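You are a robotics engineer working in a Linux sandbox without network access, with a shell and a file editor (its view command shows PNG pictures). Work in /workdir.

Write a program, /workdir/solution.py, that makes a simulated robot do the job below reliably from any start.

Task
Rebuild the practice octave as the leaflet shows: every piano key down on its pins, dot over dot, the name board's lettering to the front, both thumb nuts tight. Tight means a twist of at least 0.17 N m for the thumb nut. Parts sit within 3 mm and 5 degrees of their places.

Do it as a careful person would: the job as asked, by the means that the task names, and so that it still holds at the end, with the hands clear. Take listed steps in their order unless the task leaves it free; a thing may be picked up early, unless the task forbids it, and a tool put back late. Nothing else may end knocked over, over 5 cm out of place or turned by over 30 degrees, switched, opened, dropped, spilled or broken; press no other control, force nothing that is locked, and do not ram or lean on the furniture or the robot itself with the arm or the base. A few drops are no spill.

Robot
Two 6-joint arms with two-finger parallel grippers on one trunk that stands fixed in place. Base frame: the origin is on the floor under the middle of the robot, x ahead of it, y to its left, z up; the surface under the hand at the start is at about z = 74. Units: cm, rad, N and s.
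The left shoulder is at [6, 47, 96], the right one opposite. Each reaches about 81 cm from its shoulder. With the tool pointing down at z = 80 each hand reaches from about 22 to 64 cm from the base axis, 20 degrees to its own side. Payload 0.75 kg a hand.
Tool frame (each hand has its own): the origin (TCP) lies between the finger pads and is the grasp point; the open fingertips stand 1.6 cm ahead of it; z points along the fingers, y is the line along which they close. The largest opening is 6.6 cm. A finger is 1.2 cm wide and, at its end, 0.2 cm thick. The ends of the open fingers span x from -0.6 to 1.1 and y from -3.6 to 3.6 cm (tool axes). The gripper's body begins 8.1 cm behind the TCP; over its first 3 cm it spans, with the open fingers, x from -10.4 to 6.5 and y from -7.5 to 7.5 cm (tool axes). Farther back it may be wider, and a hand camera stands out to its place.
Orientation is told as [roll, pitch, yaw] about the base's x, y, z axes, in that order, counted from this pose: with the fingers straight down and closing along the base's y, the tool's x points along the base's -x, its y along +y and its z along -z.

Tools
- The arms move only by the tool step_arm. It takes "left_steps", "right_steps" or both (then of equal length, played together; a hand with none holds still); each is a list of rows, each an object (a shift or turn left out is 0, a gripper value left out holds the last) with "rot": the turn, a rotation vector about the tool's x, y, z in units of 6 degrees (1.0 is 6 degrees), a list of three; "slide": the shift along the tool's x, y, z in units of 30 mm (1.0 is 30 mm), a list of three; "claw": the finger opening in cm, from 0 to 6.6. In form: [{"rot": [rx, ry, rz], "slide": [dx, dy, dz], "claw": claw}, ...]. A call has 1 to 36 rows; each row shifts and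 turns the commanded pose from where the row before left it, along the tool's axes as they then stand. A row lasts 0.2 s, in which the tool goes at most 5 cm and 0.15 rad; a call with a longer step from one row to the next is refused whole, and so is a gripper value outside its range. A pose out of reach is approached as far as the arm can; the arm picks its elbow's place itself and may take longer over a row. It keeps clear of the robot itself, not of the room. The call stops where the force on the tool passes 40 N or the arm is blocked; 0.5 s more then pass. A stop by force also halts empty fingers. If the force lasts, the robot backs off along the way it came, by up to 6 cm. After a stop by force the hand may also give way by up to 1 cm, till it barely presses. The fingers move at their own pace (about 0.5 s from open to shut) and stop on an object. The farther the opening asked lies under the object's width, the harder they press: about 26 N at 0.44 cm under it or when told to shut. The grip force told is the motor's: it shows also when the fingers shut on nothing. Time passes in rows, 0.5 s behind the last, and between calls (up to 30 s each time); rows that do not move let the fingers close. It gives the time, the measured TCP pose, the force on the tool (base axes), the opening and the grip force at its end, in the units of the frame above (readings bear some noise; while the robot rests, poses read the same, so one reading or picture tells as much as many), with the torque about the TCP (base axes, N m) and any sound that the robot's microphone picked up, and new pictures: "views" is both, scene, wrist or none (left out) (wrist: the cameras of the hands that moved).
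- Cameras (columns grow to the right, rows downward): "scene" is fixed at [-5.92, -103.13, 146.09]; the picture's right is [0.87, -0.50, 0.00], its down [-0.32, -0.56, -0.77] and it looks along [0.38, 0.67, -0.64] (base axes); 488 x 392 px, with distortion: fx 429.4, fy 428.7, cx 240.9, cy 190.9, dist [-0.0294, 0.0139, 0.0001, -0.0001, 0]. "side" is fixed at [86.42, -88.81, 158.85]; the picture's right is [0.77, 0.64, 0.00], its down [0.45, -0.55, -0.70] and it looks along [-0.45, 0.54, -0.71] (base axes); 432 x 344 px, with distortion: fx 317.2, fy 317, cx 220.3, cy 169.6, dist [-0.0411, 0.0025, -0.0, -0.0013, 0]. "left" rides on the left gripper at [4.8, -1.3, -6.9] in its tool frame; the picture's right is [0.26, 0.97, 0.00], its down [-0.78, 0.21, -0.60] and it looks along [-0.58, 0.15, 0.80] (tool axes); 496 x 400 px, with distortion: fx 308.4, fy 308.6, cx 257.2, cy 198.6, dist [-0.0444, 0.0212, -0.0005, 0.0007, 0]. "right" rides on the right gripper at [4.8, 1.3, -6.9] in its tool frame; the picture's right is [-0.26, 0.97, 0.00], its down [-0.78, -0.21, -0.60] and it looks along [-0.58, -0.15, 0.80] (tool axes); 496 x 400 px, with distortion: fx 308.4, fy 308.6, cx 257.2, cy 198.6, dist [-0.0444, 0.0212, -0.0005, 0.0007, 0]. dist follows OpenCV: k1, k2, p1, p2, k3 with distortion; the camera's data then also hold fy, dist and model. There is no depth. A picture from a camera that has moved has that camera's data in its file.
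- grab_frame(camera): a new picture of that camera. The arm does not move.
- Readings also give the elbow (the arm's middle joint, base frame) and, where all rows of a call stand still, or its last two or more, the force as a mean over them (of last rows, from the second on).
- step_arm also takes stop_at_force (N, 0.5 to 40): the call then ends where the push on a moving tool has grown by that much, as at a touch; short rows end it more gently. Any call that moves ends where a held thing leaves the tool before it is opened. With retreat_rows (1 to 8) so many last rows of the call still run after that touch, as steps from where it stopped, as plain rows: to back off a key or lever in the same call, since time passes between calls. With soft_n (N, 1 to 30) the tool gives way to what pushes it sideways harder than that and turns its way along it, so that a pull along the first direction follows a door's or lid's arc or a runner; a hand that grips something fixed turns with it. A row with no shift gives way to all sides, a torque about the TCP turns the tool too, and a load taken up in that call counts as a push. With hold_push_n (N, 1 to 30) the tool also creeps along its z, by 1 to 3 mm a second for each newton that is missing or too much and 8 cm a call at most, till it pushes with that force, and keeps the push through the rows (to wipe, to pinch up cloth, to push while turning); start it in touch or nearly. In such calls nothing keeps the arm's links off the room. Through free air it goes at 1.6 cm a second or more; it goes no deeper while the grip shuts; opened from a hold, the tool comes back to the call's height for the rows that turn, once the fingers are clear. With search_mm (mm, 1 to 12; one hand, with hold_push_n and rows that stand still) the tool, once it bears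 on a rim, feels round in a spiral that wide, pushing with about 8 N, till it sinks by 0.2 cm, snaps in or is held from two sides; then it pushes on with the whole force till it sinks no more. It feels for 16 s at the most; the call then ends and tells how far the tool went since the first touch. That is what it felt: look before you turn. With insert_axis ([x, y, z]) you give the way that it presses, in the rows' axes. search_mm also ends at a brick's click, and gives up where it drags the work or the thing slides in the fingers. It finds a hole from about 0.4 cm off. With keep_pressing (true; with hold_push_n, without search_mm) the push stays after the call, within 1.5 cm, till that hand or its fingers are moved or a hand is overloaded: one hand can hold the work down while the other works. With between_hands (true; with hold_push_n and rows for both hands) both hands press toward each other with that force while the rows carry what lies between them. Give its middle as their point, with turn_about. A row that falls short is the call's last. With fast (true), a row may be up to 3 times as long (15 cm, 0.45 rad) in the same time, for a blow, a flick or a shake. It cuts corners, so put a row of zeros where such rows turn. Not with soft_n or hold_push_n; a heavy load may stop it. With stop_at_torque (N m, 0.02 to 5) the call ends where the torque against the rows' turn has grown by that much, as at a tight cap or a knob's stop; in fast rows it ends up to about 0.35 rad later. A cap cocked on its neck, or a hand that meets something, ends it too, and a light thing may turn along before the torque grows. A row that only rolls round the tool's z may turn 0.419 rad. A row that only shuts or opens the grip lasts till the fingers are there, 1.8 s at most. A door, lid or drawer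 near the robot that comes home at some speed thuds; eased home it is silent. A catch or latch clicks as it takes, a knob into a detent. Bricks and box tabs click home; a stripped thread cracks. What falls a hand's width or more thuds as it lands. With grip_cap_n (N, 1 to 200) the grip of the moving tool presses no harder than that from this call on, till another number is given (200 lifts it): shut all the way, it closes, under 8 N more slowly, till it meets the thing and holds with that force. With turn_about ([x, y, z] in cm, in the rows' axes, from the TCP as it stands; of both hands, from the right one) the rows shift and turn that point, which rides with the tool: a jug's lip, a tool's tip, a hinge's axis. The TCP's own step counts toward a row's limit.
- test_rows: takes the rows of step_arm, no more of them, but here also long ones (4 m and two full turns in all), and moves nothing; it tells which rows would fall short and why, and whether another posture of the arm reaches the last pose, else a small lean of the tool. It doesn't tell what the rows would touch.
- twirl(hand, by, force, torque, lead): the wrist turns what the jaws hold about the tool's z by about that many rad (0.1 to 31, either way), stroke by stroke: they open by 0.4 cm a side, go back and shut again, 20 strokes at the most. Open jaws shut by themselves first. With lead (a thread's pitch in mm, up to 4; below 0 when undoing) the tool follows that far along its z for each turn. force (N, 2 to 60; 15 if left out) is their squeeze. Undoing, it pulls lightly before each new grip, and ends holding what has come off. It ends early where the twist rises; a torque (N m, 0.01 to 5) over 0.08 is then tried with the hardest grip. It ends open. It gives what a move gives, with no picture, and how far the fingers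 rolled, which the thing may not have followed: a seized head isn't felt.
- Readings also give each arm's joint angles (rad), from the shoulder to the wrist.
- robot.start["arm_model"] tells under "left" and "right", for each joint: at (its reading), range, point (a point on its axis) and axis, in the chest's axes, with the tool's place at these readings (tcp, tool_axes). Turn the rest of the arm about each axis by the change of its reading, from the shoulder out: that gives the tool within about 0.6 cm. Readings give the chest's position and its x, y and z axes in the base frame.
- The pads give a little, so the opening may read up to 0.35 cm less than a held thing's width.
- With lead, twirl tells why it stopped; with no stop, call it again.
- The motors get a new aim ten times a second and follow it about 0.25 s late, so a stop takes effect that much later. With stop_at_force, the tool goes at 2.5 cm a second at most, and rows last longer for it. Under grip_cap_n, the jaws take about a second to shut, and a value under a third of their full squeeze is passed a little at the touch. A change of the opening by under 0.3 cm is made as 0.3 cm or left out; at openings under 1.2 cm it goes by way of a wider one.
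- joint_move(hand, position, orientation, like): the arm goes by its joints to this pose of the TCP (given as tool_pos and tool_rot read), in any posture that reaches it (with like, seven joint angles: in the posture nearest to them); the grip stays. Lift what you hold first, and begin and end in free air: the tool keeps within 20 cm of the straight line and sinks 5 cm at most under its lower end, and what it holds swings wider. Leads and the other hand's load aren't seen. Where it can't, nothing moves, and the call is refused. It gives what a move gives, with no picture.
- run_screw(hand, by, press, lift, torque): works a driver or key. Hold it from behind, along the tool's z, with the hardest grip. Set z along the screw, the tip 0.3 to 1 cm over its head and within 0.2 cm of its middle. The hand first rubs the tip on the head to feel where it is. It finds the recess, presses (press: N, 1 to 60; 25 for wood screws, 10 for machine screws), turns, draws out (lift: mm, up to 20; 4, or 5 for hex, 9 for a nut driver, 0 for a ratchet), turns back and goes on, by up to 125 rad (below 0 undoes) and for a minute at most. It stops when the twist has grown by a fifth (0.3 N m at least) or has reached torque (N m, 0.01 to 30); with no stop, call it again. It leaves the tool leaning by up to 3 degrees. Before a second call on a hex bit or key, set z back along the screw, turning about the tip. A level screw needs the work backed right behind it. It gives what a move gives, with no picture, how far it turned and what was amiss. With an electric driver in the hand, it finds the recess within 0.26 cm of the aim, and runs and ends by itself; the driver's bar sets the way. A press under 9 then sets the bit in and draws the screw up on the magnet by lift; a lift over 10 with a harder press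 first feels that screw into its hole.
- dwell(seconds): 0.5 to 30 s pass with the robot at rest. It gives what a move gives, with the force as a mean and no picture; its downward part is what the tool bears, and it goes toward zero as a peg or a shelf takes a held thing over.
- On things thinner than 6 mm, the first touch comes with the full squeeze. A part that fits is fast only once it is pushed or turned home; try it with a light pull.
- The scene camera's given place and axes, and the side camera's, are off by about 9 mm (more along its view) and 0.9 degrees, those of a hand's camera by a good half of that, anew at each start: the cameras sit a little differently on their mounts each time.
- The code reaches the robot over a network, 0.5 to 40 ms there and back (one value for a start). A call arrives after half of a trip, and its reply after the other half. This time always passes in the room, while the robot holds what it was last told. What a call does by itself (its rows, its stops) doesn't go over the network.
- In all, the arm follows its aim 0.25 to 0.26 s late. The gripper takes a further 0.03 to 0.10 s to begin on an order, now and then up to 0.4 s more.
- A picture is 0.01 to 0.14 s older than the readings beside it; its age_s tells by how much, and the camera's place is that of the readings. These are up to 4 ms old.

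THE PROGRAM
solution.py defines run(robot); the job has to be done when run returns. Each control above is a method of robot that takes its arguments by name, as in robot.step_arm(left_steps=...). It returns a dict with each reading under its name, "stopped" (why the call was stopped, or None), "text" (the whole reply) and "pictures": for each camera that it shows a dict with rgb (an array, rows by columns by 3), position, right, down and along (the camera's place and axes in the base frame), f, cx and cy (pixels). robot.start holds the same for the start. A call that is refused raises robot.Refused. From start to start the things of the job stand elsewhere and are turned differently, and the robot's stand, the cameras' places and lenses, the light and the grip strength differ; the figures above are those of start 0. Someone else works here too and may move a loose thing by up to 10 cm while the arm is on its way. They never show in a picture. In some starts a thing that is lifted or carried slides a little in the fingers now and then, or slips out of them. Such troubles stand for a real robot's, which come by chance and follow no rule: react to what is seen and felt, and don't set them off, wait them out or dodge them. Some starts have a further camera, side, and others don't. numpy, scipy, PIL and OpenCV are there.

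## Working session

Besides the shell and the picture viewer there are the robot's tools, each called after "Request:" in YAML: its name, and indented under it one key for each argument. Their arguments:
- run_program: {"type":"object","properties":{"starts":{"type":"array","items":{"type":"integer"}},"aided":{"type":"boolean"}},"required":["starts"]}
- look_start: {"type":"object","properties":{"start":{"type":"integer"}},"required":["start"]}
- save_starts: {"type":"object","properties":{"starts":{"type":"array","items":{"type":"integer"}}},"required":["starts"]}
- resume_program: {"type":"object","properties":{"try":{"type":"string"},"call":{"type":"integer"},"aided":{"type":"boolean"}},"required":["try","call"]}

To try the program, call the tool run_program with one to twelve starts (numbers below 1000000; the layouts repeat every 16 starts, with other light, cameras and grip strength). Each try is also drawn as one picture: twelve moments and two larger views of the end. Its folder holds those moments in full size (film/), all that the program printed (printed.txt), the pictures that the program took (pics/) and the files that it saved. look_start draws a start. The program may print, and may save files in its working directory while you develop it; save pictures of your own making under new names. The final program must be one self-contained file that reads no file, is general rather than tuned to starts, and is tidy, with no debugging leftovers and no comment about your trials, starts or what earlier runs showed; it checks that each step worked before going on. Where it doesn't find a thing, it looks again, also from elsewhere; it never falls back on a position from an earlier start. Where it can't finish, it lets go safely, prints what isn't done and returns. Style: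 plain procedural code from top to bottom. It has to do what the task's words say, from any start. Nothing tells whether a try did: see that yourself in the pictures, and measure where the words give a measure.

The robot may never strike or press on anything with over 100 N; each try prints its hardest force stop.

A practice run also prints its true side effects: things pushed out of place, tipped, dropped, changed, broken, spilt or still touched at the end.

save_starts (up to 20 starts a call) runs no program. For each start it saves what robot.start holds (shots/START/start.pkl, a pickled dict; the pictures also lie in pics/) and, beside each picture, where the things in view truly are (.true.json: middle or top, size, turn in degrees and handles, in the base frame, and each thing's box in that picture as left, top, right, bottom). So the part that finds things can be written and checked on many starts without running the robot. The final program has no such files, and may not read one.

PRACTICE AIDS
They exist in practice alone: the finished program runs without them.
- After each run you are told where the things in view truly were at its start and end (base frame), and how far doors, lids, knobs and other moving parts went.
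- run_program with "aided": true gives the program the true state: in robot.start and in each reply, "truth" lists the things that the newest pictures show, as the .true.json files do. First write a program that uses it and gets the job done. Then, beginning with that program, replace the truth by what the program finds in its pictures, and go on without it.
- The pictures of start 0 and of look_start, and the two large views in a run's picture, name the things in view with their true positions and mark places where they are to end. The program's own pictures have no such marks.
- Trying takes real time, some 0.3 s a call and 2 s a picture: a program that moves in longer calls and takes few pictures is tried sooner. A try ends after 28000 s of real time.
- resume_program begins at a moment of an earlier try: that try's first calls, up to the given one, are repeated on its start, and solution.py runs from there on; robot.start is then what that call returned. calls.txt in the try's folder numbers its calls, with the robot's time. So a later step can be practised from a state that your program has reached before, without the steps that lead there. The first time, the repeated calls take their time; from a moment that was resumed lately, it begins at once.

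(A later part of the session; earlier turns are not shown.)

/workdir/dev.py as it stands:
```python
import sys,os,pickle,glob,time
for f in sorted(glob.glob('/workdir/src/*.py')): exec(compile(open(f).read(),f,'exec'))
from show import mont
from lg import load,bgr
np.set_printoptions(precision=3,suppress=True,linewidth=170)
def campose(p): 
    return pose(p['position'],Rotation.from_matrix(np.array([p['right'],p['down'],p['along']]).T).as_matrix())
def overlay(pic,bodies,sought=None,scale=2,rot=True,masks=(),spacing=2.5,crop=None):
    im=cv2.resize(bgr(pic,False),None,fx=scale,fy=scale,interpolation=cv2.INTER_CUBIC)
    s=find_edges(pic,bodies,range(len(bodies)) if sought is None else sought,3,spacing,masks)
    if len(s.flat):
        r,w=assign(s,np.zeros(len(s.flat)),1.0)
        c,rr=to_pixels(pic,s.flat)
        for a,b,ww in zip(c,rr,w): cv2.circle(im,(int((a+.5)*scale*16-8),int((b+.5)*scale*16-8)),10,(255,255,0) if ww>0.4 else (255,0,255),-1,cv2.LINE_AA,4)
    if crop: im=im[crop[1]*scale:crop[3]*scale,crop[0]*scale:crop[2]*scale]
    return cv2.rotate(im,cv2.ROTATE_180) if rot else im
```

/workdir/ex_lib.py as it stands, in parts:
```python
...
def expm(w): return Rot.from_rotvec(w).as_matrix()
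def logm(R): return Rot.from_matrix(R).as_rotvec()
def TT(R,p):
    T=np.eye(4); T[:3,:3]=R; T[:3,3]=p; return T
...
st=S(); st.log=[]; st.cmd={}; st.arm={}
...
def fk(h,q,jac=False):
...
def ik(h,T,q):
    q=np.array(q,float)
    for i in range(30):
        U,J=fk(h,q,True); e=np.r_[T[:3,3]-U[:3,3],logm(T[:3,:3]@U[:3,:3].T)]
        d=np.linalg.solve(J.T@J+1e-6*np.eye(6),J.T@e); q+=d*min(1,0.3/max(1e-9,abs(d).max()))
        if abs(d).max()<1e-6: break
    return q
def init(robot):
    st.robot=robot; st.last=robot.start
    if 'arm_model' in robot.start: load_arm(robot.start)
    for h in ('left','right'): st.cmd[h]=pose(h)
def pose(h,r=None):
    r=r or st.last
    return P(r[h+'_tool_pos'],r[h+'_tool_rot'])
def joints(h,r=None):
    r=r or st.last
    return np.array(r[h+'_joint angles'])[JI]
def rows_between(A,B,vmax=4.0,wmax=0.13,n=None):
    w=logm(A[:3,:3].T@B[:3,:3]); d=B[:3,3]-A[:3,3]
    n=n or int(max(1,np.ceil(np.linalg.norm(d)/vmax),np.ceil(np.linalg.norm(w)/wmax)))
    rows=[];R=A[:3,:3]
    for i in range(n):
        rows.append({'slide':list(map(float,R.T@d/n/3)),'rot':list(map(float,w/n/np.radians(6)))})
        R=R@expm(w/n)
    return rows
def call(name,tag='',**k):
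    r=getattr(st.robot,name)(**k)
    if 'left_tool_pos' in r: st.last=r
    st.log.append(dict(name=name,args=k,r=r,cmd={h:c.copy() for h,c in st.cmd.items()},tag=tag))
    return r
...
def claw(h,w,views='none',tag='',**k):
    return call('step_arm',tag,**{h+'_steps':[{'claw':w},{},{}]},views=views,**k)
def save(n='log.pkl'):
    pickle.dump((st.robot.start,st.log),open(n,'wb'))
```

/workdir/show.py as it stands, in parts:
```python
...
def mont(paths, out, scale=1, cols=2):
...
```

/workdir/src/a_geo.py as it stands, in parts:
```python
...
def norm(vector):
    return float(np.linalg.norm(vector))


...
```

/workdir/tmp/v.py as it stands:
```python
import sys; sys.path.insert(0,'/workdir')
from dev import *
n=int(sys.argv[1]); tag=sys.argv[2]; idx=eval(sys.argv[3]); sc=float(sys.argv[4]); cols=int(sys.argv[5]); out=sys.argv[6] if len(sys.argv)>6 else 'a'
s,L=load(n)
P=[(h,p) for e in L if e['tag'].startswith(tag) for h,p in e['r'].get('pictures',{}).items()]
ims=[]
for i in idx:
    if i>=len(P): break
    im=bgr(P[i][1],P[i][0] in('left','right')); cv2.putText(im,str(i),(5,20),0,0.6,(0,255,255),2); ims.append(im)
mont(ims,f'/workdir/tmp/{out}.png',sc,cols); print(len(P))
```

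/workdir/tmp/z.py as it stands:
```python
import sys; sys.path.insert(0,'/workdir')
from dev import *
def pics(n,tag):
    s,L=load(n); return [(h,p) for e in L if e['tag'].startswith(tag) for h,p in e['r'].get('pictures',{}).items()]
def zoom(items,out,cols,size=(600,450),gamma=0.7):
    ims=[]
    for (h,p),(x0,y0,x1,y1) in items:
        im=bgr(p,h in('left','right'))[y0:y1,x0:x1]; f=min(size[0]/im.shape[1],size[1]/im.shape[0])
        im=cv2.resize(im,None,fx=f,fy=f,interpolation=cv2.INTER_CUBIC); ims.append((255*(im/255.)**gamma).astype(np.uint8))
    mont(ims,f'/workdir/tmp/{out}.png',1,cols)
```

View /workdir/tmp/a.png

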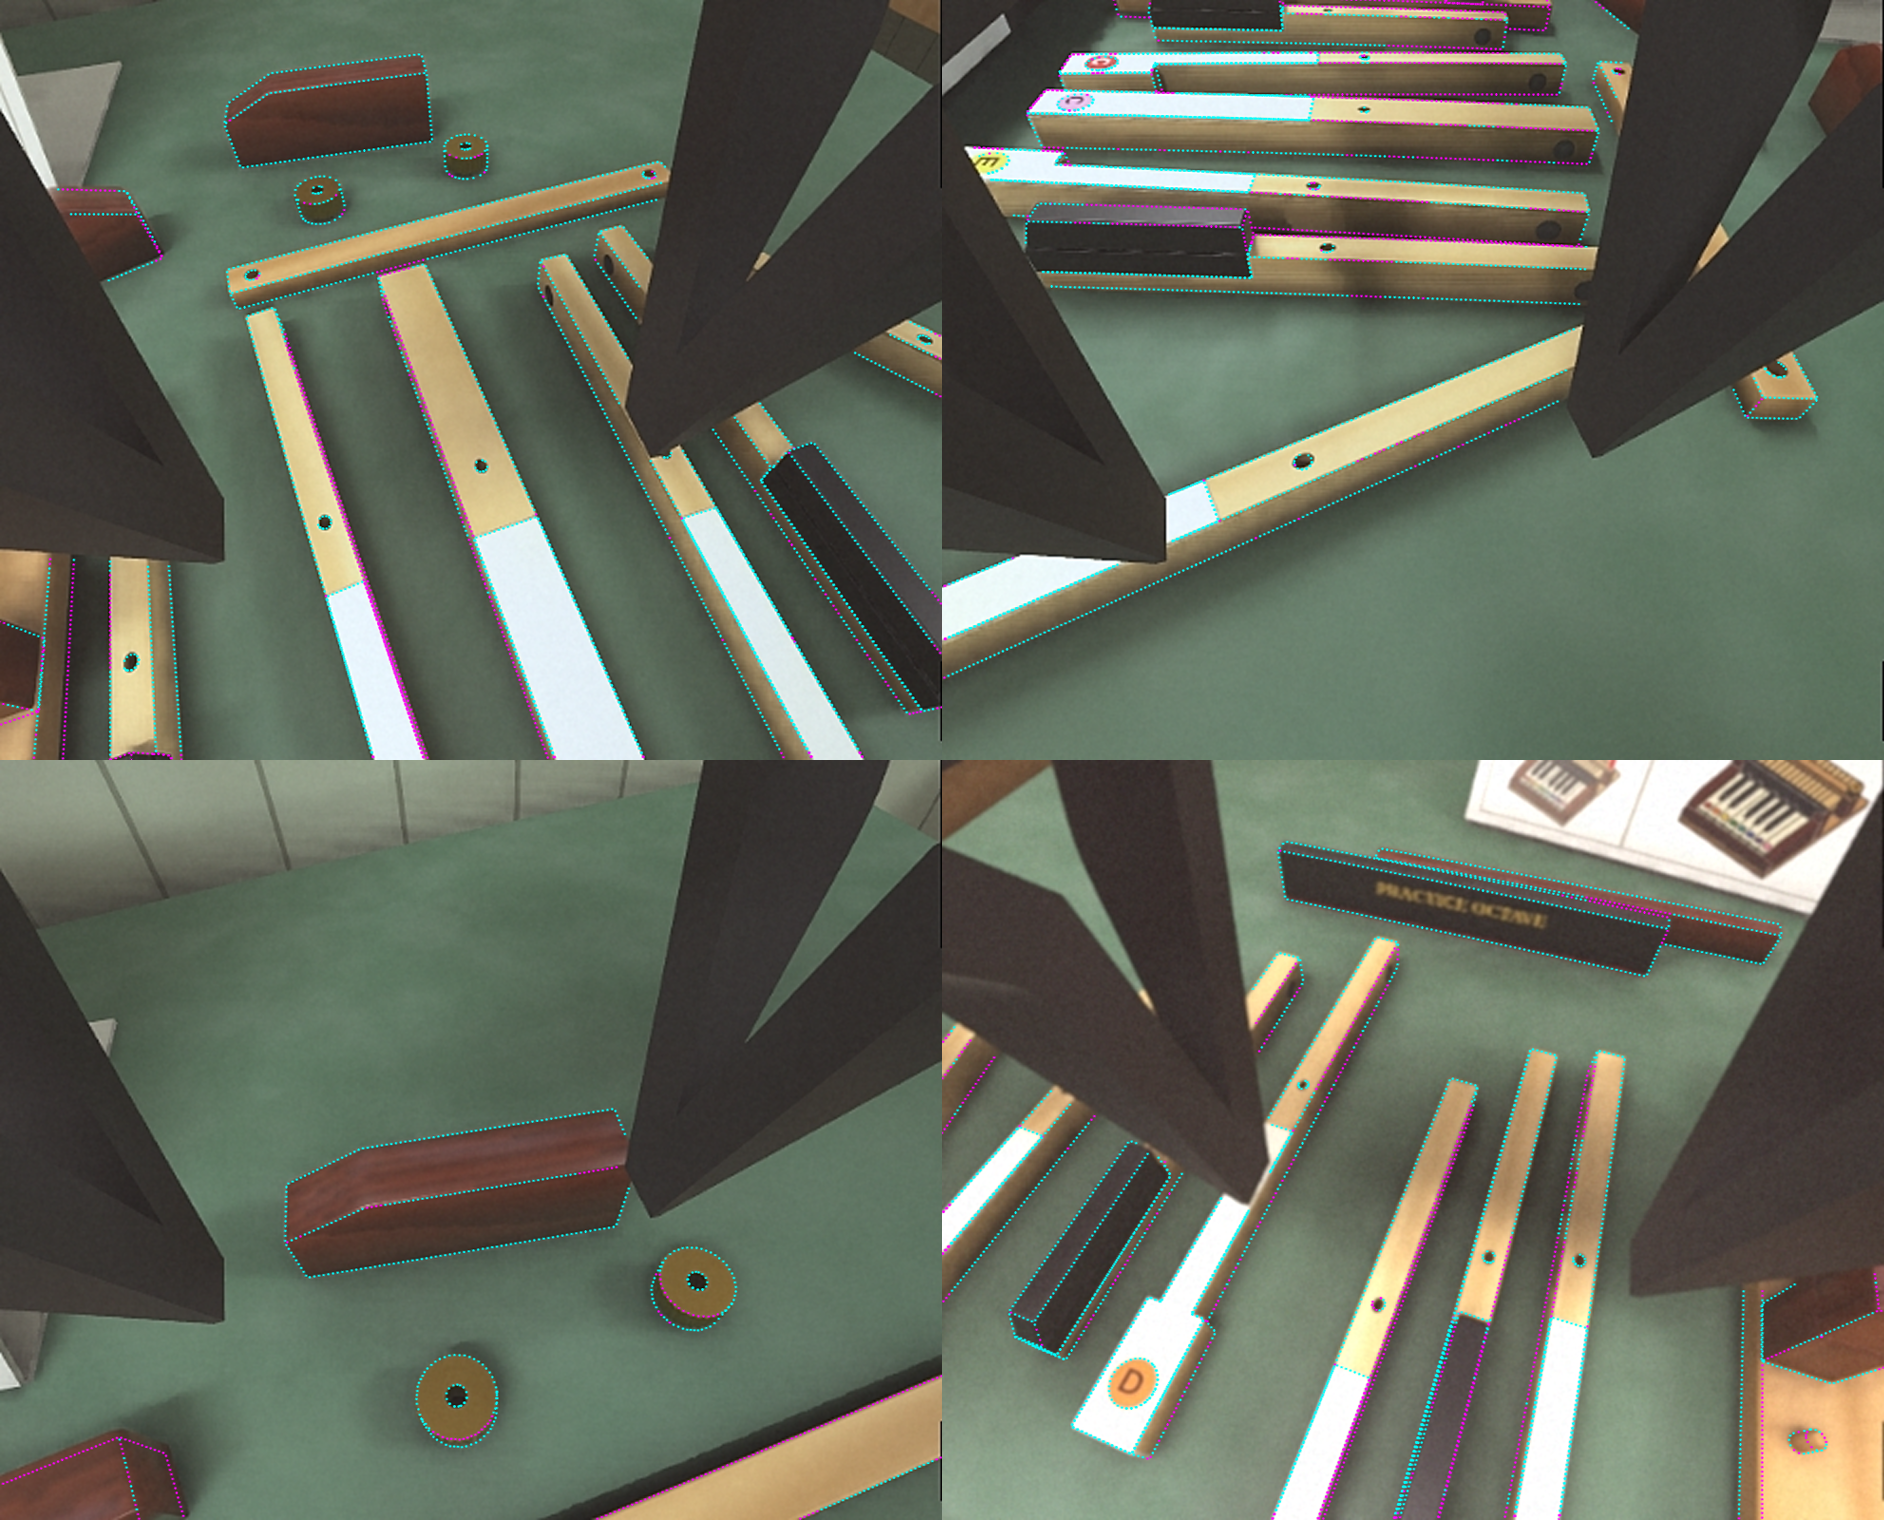

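```bash
cd /workdir
cat > ex_cal.py <<'EOF'
OFF={'right':np.array([-.016,.009,-.006,.041,-.007,.025]),'left':np.array([-.033,0,-.001,.078,.013,.026])}
DB=np.array([.0027,.0156,.0083,.0024,.004,.003]); DO=np.array([0,0,-.004,0,.004,0])
def qnow(h): return ik(h,pose(h),joints(h))
def true(h): return fk(h,qnow(h)+OFF[h])
def err(h,T): U=true(h); return np.r_[T[:3,3]-U[:3,3],logm(T[:3,:3]@U[:3,:3].T)]
st.bias={'left':DO.copy(),'right':DO.copy()}
def tgo(h,T,n=1,views='none',claw=None,tag='',vmax=4.0,quiet=True,**k):
    for i in range(n):
        q0=qnow(h); qs=q0+OFF[h]; U=true(h)
        for a in np.linspace(0,1,8)[1:]:
            qs=ik(h,TT(expm(logm(T[:3,:3]@U[:3,:3].T)*a)@U[:3,:3],U[:3,3]*(1-a)+a*T[:3,3]),qs)
        q=qs-OFF[h]; sg=np.clip((q-q0)/0.001,-1,1)
        A=fk(h,q+st.bias[h]+sg*DB); B=fk(h,q+st.bias[h])
        rows=rows_between(st.cmd[h],A,vmax)+[{},{},{}]+rows_between(A,B)
        if claw is not None: rows[0]['claw']=claw
        st.cmd[h]=B
        while rows:
            r=call('step_arm',tag,**{h+'_steps':rows[:36]},views=views if len(rows)<=36 and i==n-1 else 'none',**k); rows=rows[36:]
        if not quiet or r['stopped']: print(tag,h,np.round(err(h,T)*[1,1,1,57,57,57],2),np.round((qnow(h)-q)*1000),r[h+'_contact_force'],r[h+'_grip_width'],r[h+'_grasp_force'],r['stopped'])
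        if r['stopped']: break
    return r
def look(h,target,direction,dist,up=(0,0,1)):
    """tool pose that puts the camera at target - dist*direction"""
    d=np.array(direction,float); d/=np.linalg.norm(d); dn=-np.array(up,float); dn-=d*(dn@d); dn/=np.linalg.norm(dn)
    C=TT(np.array([np.cross(-dn,d),-dn,d]).T,np.array(target)-dist*d); s=1 if h=='right' else -1
    M=TT(Rot.from_matrix(np.array([[-.26*s,.97,0],[-.78,-.21*s,-.6],[-.58,-.15*s,.8]]).T).as_matrix(),[4.8,1.3*s,-6.9])
    return C@np.linalg.inv(M)
def onkey(x,y,a,X,Y,z): return P([x+X*np.cos(a)-Y*np.sin(a),y+X*np.sin(a)+Y*np.cos(a),z],[0,0,a])
EOF
cat > main.py <<'EOF'
def run(robot):
    init(robot)
    h='right'
    tgo('left',P([30,35,100]))
    G=onkey(21.40,-47.98,.080,17.5,.49,75.8+0.627)
    up=lambda T,d:TT(T[:3,:3],T[:3,3]+[0,0,d])
    tgo(h,up(G,5),claw=3.0,n=2,quiet=False,tag='pick',views='wrist')
    tgo(h,G,n=2,quiet=False,tag='pick',views='wrist')
    r=claw(h,0,'wrist',tag='pick'); print(r[h+'_grip_width'],r[h+'_grasp_force'])
    tgo(h,up(G,4),quiet=False,tag='pick',views='wrist')
    tgo(h,up(G,22),quiet=False,tag='pick',views='wrist')
    # present to the left camera
    for T in (P([38,-14,102]),P([38,-14,104],[0,0,1.57]),P([38,-10,104],[1.4,0,0])):
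        tgo(h,T,quiet=False,tag='show')
        for d,dist,dz,dx in (((0,-1,-0.3),30,8,0),((0,-1,0),17,0,-8)):
            tgo('left',look('left',T[:3,3]+[dx,0,dz],d,dist+(6 if T[1,3]>-12 else 0)),views='both',tag='see',quiet=False)
        tgo('left',look('left',T[:3,3],(0,-1,0),36))
    for dx in (-14,-2,6): tgo('left',look('left',T[:3,3]+[dx,0,0],(0,-1,0),15),views='wrist',tag='see',quiet=False)
    tgo('left',look('left',T[:3,3],(0,-1,0),36))
    tgo(h,up(G,22),tag='back'); tgo(h,up(G,1),tag='back',views='wrist'); tgo(h,G,tag='back',quiet=False); claw(h,3); tgo(h,up(G,10))
    save()
EOF
cat ex_lib.py ex_cal.py main.py > solution.py
```

```text
(no output)
```

Request:
run_program:
  starts: [0]

```text
start 0: the program ran to its end; ended at 72 s after 29 calls; force stops 0; side effects: none; picture: runs/006_start0/film.png
truly, at the start (base frame, cm): red dot piano key middle [34.3, -47.0, 74.9], turned -85.0 degrees; orange dot piano key middle [37.2, 6.7, 74.9], turned -91.0 degrees; yellow dot piano key middle [32.8, -57.8, 74.9], turned -92.0 degrees; green dot piano key middle [33.0, -7.0, 74.9], turned -89.0 degrees; teal dot piano key middle [33.5, 16.4, 74.9], turned -92.0 degrees; blue dot piano key middle [33.9, -71.8, 74.9], turned -61.0 degrees; purple dot piano key middle [29.0, 0.6, 74.9], turned -91.0 degrees; pink dot piano key middle [34.5, -52.1, 74.9], turned -90.0 degrees; black piano key middle [36.6, 11.0, 75.5], turned -90.0 degrees; black piano key middle [34.3, -3.2, 75.5], turned -90.0 degrees; black piano key middle [34.1, -39.8, 75.5], turned -89.0 degrees; black piano key middle [36.0, -62.2, 75.5], turned -90.0 degrees; black piano key middle [34.1, 22.9, 75.5], turned -80.0 degrees; cheek block middle [54.9, -34.6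, 76.2], turned 14.0 degrees; cheek block middle [62.0, -51.5, 76.2], turned 170.0 degrees; front strip middle [58.0, -2.3, 75.1], turned -88.0 degrees
truly, at the end (base frame, cm): red dot piano key middle [34.3, -46.6, 74.9], turned -86.0 degrees; orange dot piano key middle [37.2, 6.7, 74.9], turned -91.0 degrees; yellow dot piano key middle [32.8, -57.8, 74.9], turned -92.0 degrees; green dot piano key middle [33.0, -7.0, 74.9], turned -89.0 degrees; teal dot piano key middle [33.5, 16.4, 74.9], turned -92.0 degrees; blue dot piano key middle [33.9, -71.8, 74.9], turned -61.0 degrees; purple dot piano key middle [29.0, 0.6, 74.9], turned -91.0 degrees; pink dot piano key middle [34.5, -52.1, 74.9], turned -90.0 degrees; black piano key middle [36.6, 11.0, 75.5], turned -90.0 degrees; black piano key middle [34.3, -3.2, 75.5], turned -90.0 degrees; black piano key middle [34.1, -39.8, 75.5], turned -89.0 degrees; black piano key middle [36.0, -62.2, 75.5], turned -90.0 degrees; black piano key middle [34.1, 22.9, 75.5], turned -80.0 degrees; cheek block middle [54.9, -34.6, 76.2], turned 14.0 degrees; cheek block middle [62.0, -51.5, 76.2], turned 170.0 degrees; front strip middle [58.0, -2.3, 75.1], turned -88.0 degrees
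pick right [ 0.01 -0.17  0.09 -0.82 -0.28  0.08] [ -4.   4.  -3.  22.   3. -18.] [-2.3, -1.0, -0.5] 2.99 0.1 None
pick right [-0.02 -0.22  0.09 -0.71 -0.22 -0.03] [ -1.   5.  -3.  19.   2. -16.] [-2.0, -0.4, -1.5] 2.99 0.1 None
pick right [ 0.11 -0.34  0.21 -0.56 -0.4  -0.09] [  4.   7.  -1.  19.   1. -13.] [-2.0, 0.2, -2.6] 2.99 0.1 None
pick right [ 0.14 -0.27  0.2  -0.66 -0.53  0.08] [  1.   7.  -2.  22.   4. -16.] [-4.3, -0.9, -1.6] 2.99 0.2 None
1.19 26.3
pick right [ 0.04 -0.27  0.28 -0.74 -0.4   0.02] [  0.  10.  -3.  20.  -1. -15.] [3.8, -0.6, -1.6] 1.19 26.1 None
pick right [ 0.02 -0.13  0.06 -0.62 -0.16 -0.02] [-3.  2.  0. 11.  1. -6.] [-3.3, -0.7, -3.1] 1.19 26.2 None
show right [ 0.07  0.01  0.13  0.34 -0.1  -0.15] [ 2.  2.  1. -3.  2. -0.] [0.8, -0.6, -0.3] 1.19 25.7 None
see left [ 0.03 -0.17 -0.   -0.22 -0.1   0.26] [-3. -1. -0.  1.  8. -4.] [-0.8, 0.9, -0.7] 6.61 0.1 None
see left [ 0.1  -0.01  0.26 -0.4   0.03  0.25] [ 1.  3.  1. -5.  2.  1.] [-1.0, 1.8, -1.2] 6.61 0.0 None
show right [ 0.    0.02  0.17  0.3  -0.16  0.21] [ 0.  3.  1. -2.  2.  4.] [0.2, 1.4, 0.2] 1.19 25.9 None
see left [ 0.01 -0.05  0.08 -0.38 -0.05  0.31] [-0.  4. -7. -2. 10. -3.] [1.3, -2.1, 2.0] 6.61 0.1 None
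see left [ 0.18 -0.18 -0.63  0.29  0.75  0.2 ] [  2. -16.   5.  -8.  -1.   0.] [-3.7, 6.4, 0.2] 6.61 0.1 None
show right [-0.16 -0.08  0.24  0.06  0.13 -0.17] [-1. 10. -6. -1.  3. -6.] [6.0, 2.9, -1.0] 1.19 26.0 None
see left [ 0.07 -0.25 -0.12 -0.   -0.13  0.03] [-5. -4.  1.  3.  7. -2.] [-6.1, 4.4, -7.1] 6.61 0.1 None
see left [ 0.22 -0.06 -0.94  0.74  0.87  0.31] [  2. -19.  -2.  -3.   2.  -0.] [-2.1, 2.9, 0.7] 6.61 0.1 None
see left [ 0.02  0.05 -0.12 -0.26  0.2  -0.  ] [  3.   0.  -7. -20.   3.  18.] [-0.2, 0.7, -1.9] 6.61 0.0 None
see left [ 0.14 -0.03  0.21 -0.35 -0.25  0.37] [ 0.  2.  0. -2.  8. -0.] [-6.7, 6.5, -4.2] 6.61 0.1 None
see left [-0.04 -0.03  0.13 -0.19 -0.14  0.35] [-2.  6. -7. -0. 10. -2.] [6.2, -5.0, 4.1] 6.61 0.0 None
back right [ 0.09 -0.32  0.16 -0.78 -0.54  0.08] [  1.   7.  -4.  26.   6. -19.] [-2.5, 0.0, -1.8] 1.19 25.9 None
```

```bash
cd /workdir && python - <<'EOF'
exec(open('tmp/z.py').read())
A=pics(6,'pick');B=[p for p in pics(6,'see') if p[0]=='left']
mont([bgr(p) for h,p in A[:4]]+[(255*(bgr(p,False)/255.)**.7).astype(np.uint8) for h,p in B],'tmp/a.png',0.95,4)
EOF
```

```text
(no output)
```

View /workdir/tmp/a.png

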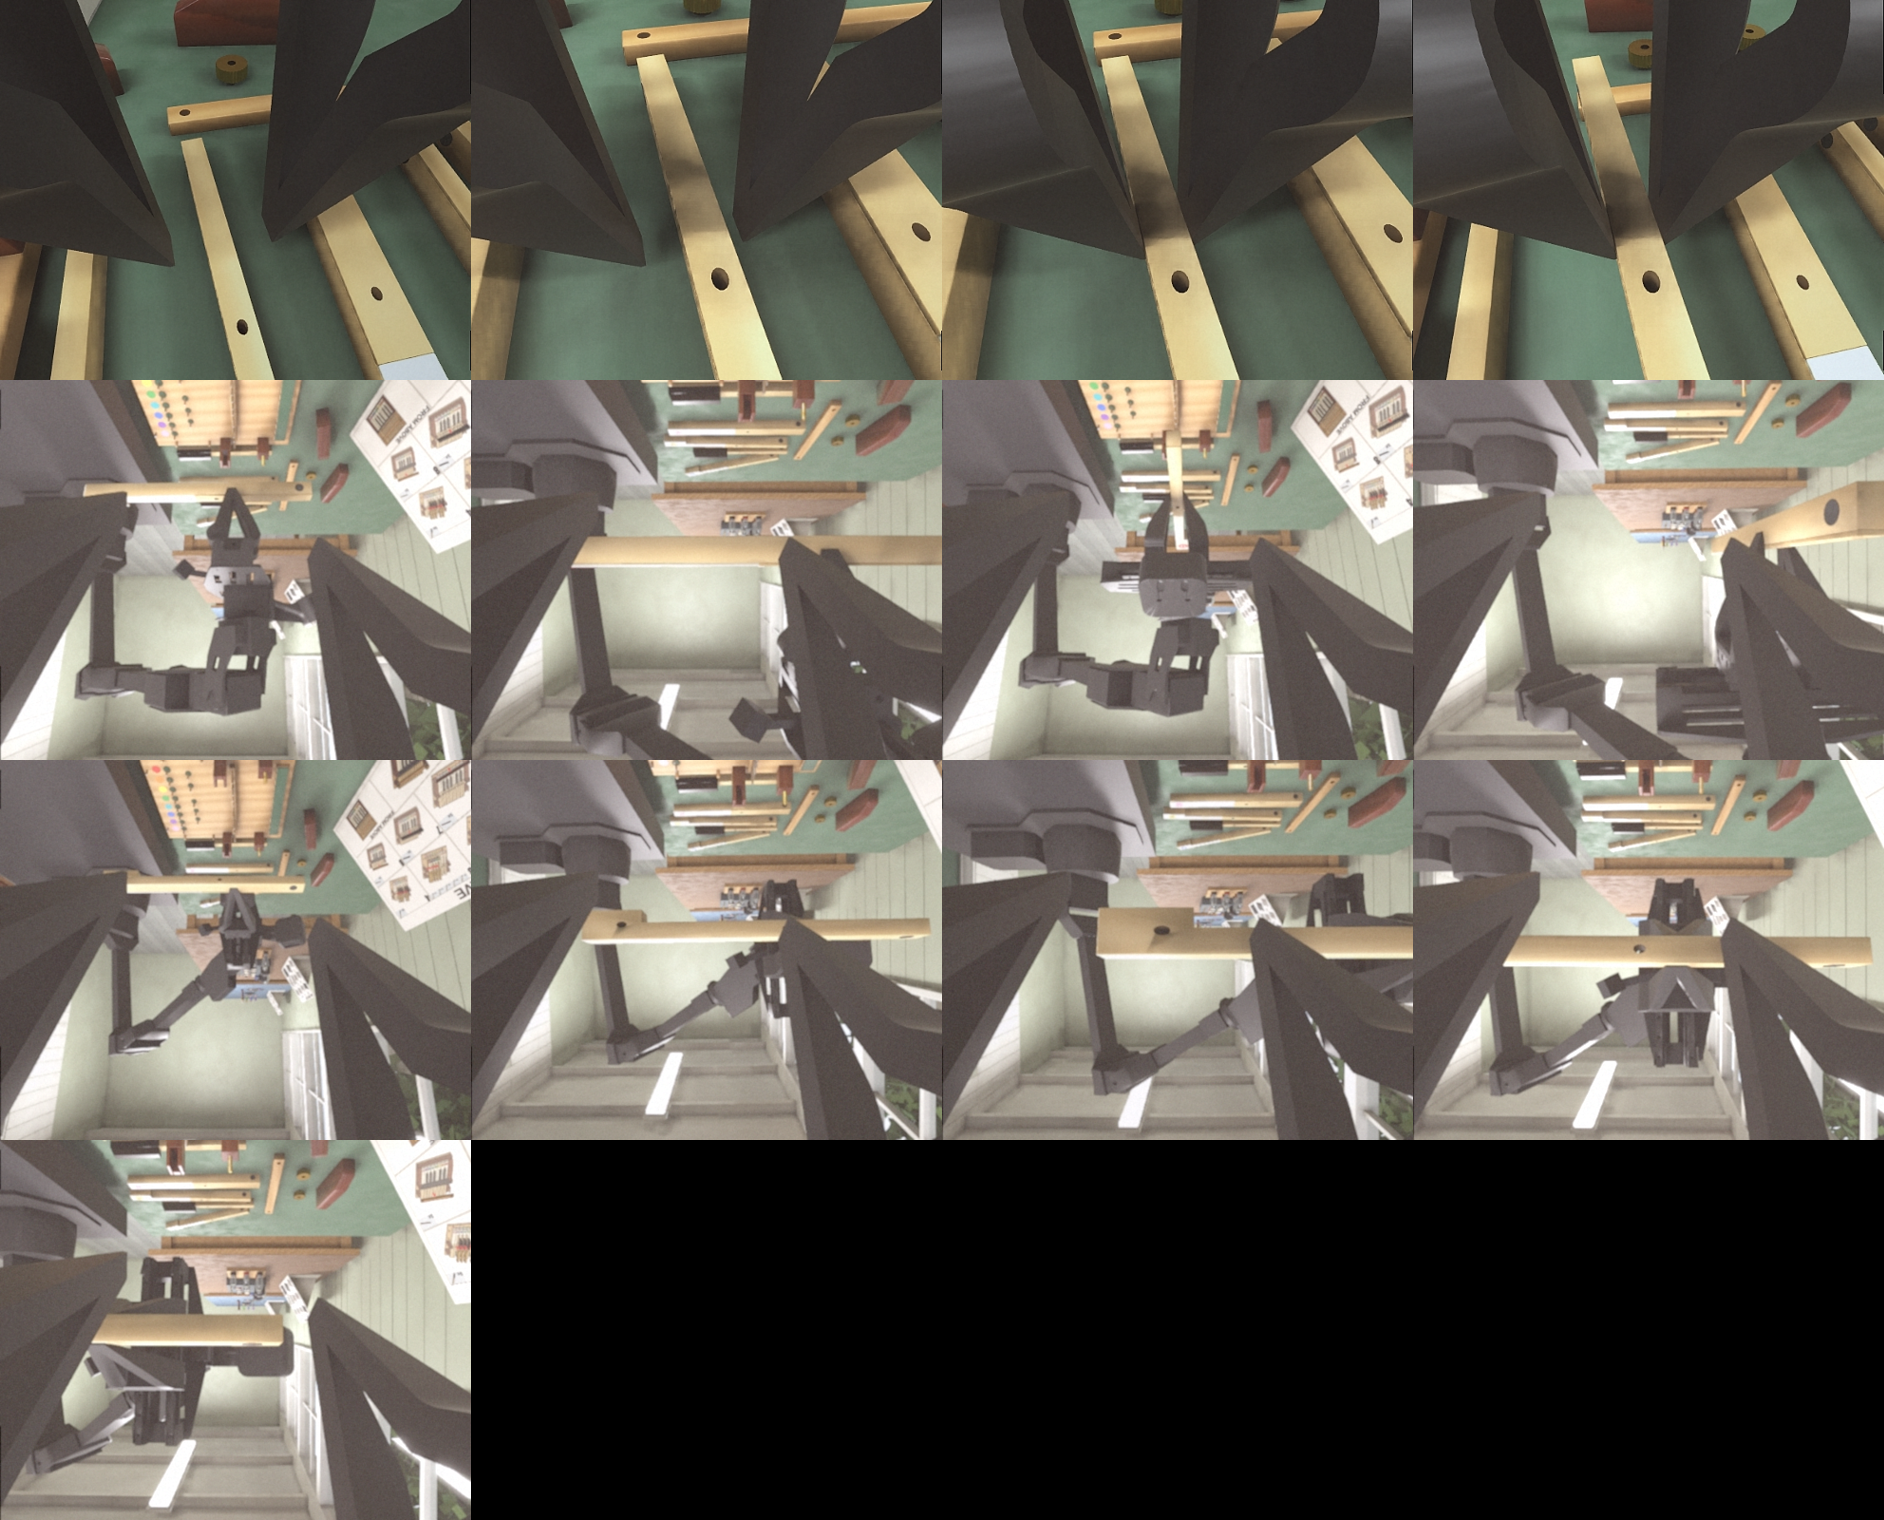

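```bash
cd /workdir && python - <<'EOF'
exec(open('tmp/z.py').read())
B=[p for p in pics(6,'see') if p[0]=='left']
zoom([(B[6],(250,170,340,230)),(B[7],(220,175,290,225)),(B[0],(130,30,360,300)),(B[2],(170,40,360,300))],'a',2,(800,600),0.8)
EOF
```

```text
(no output)
```

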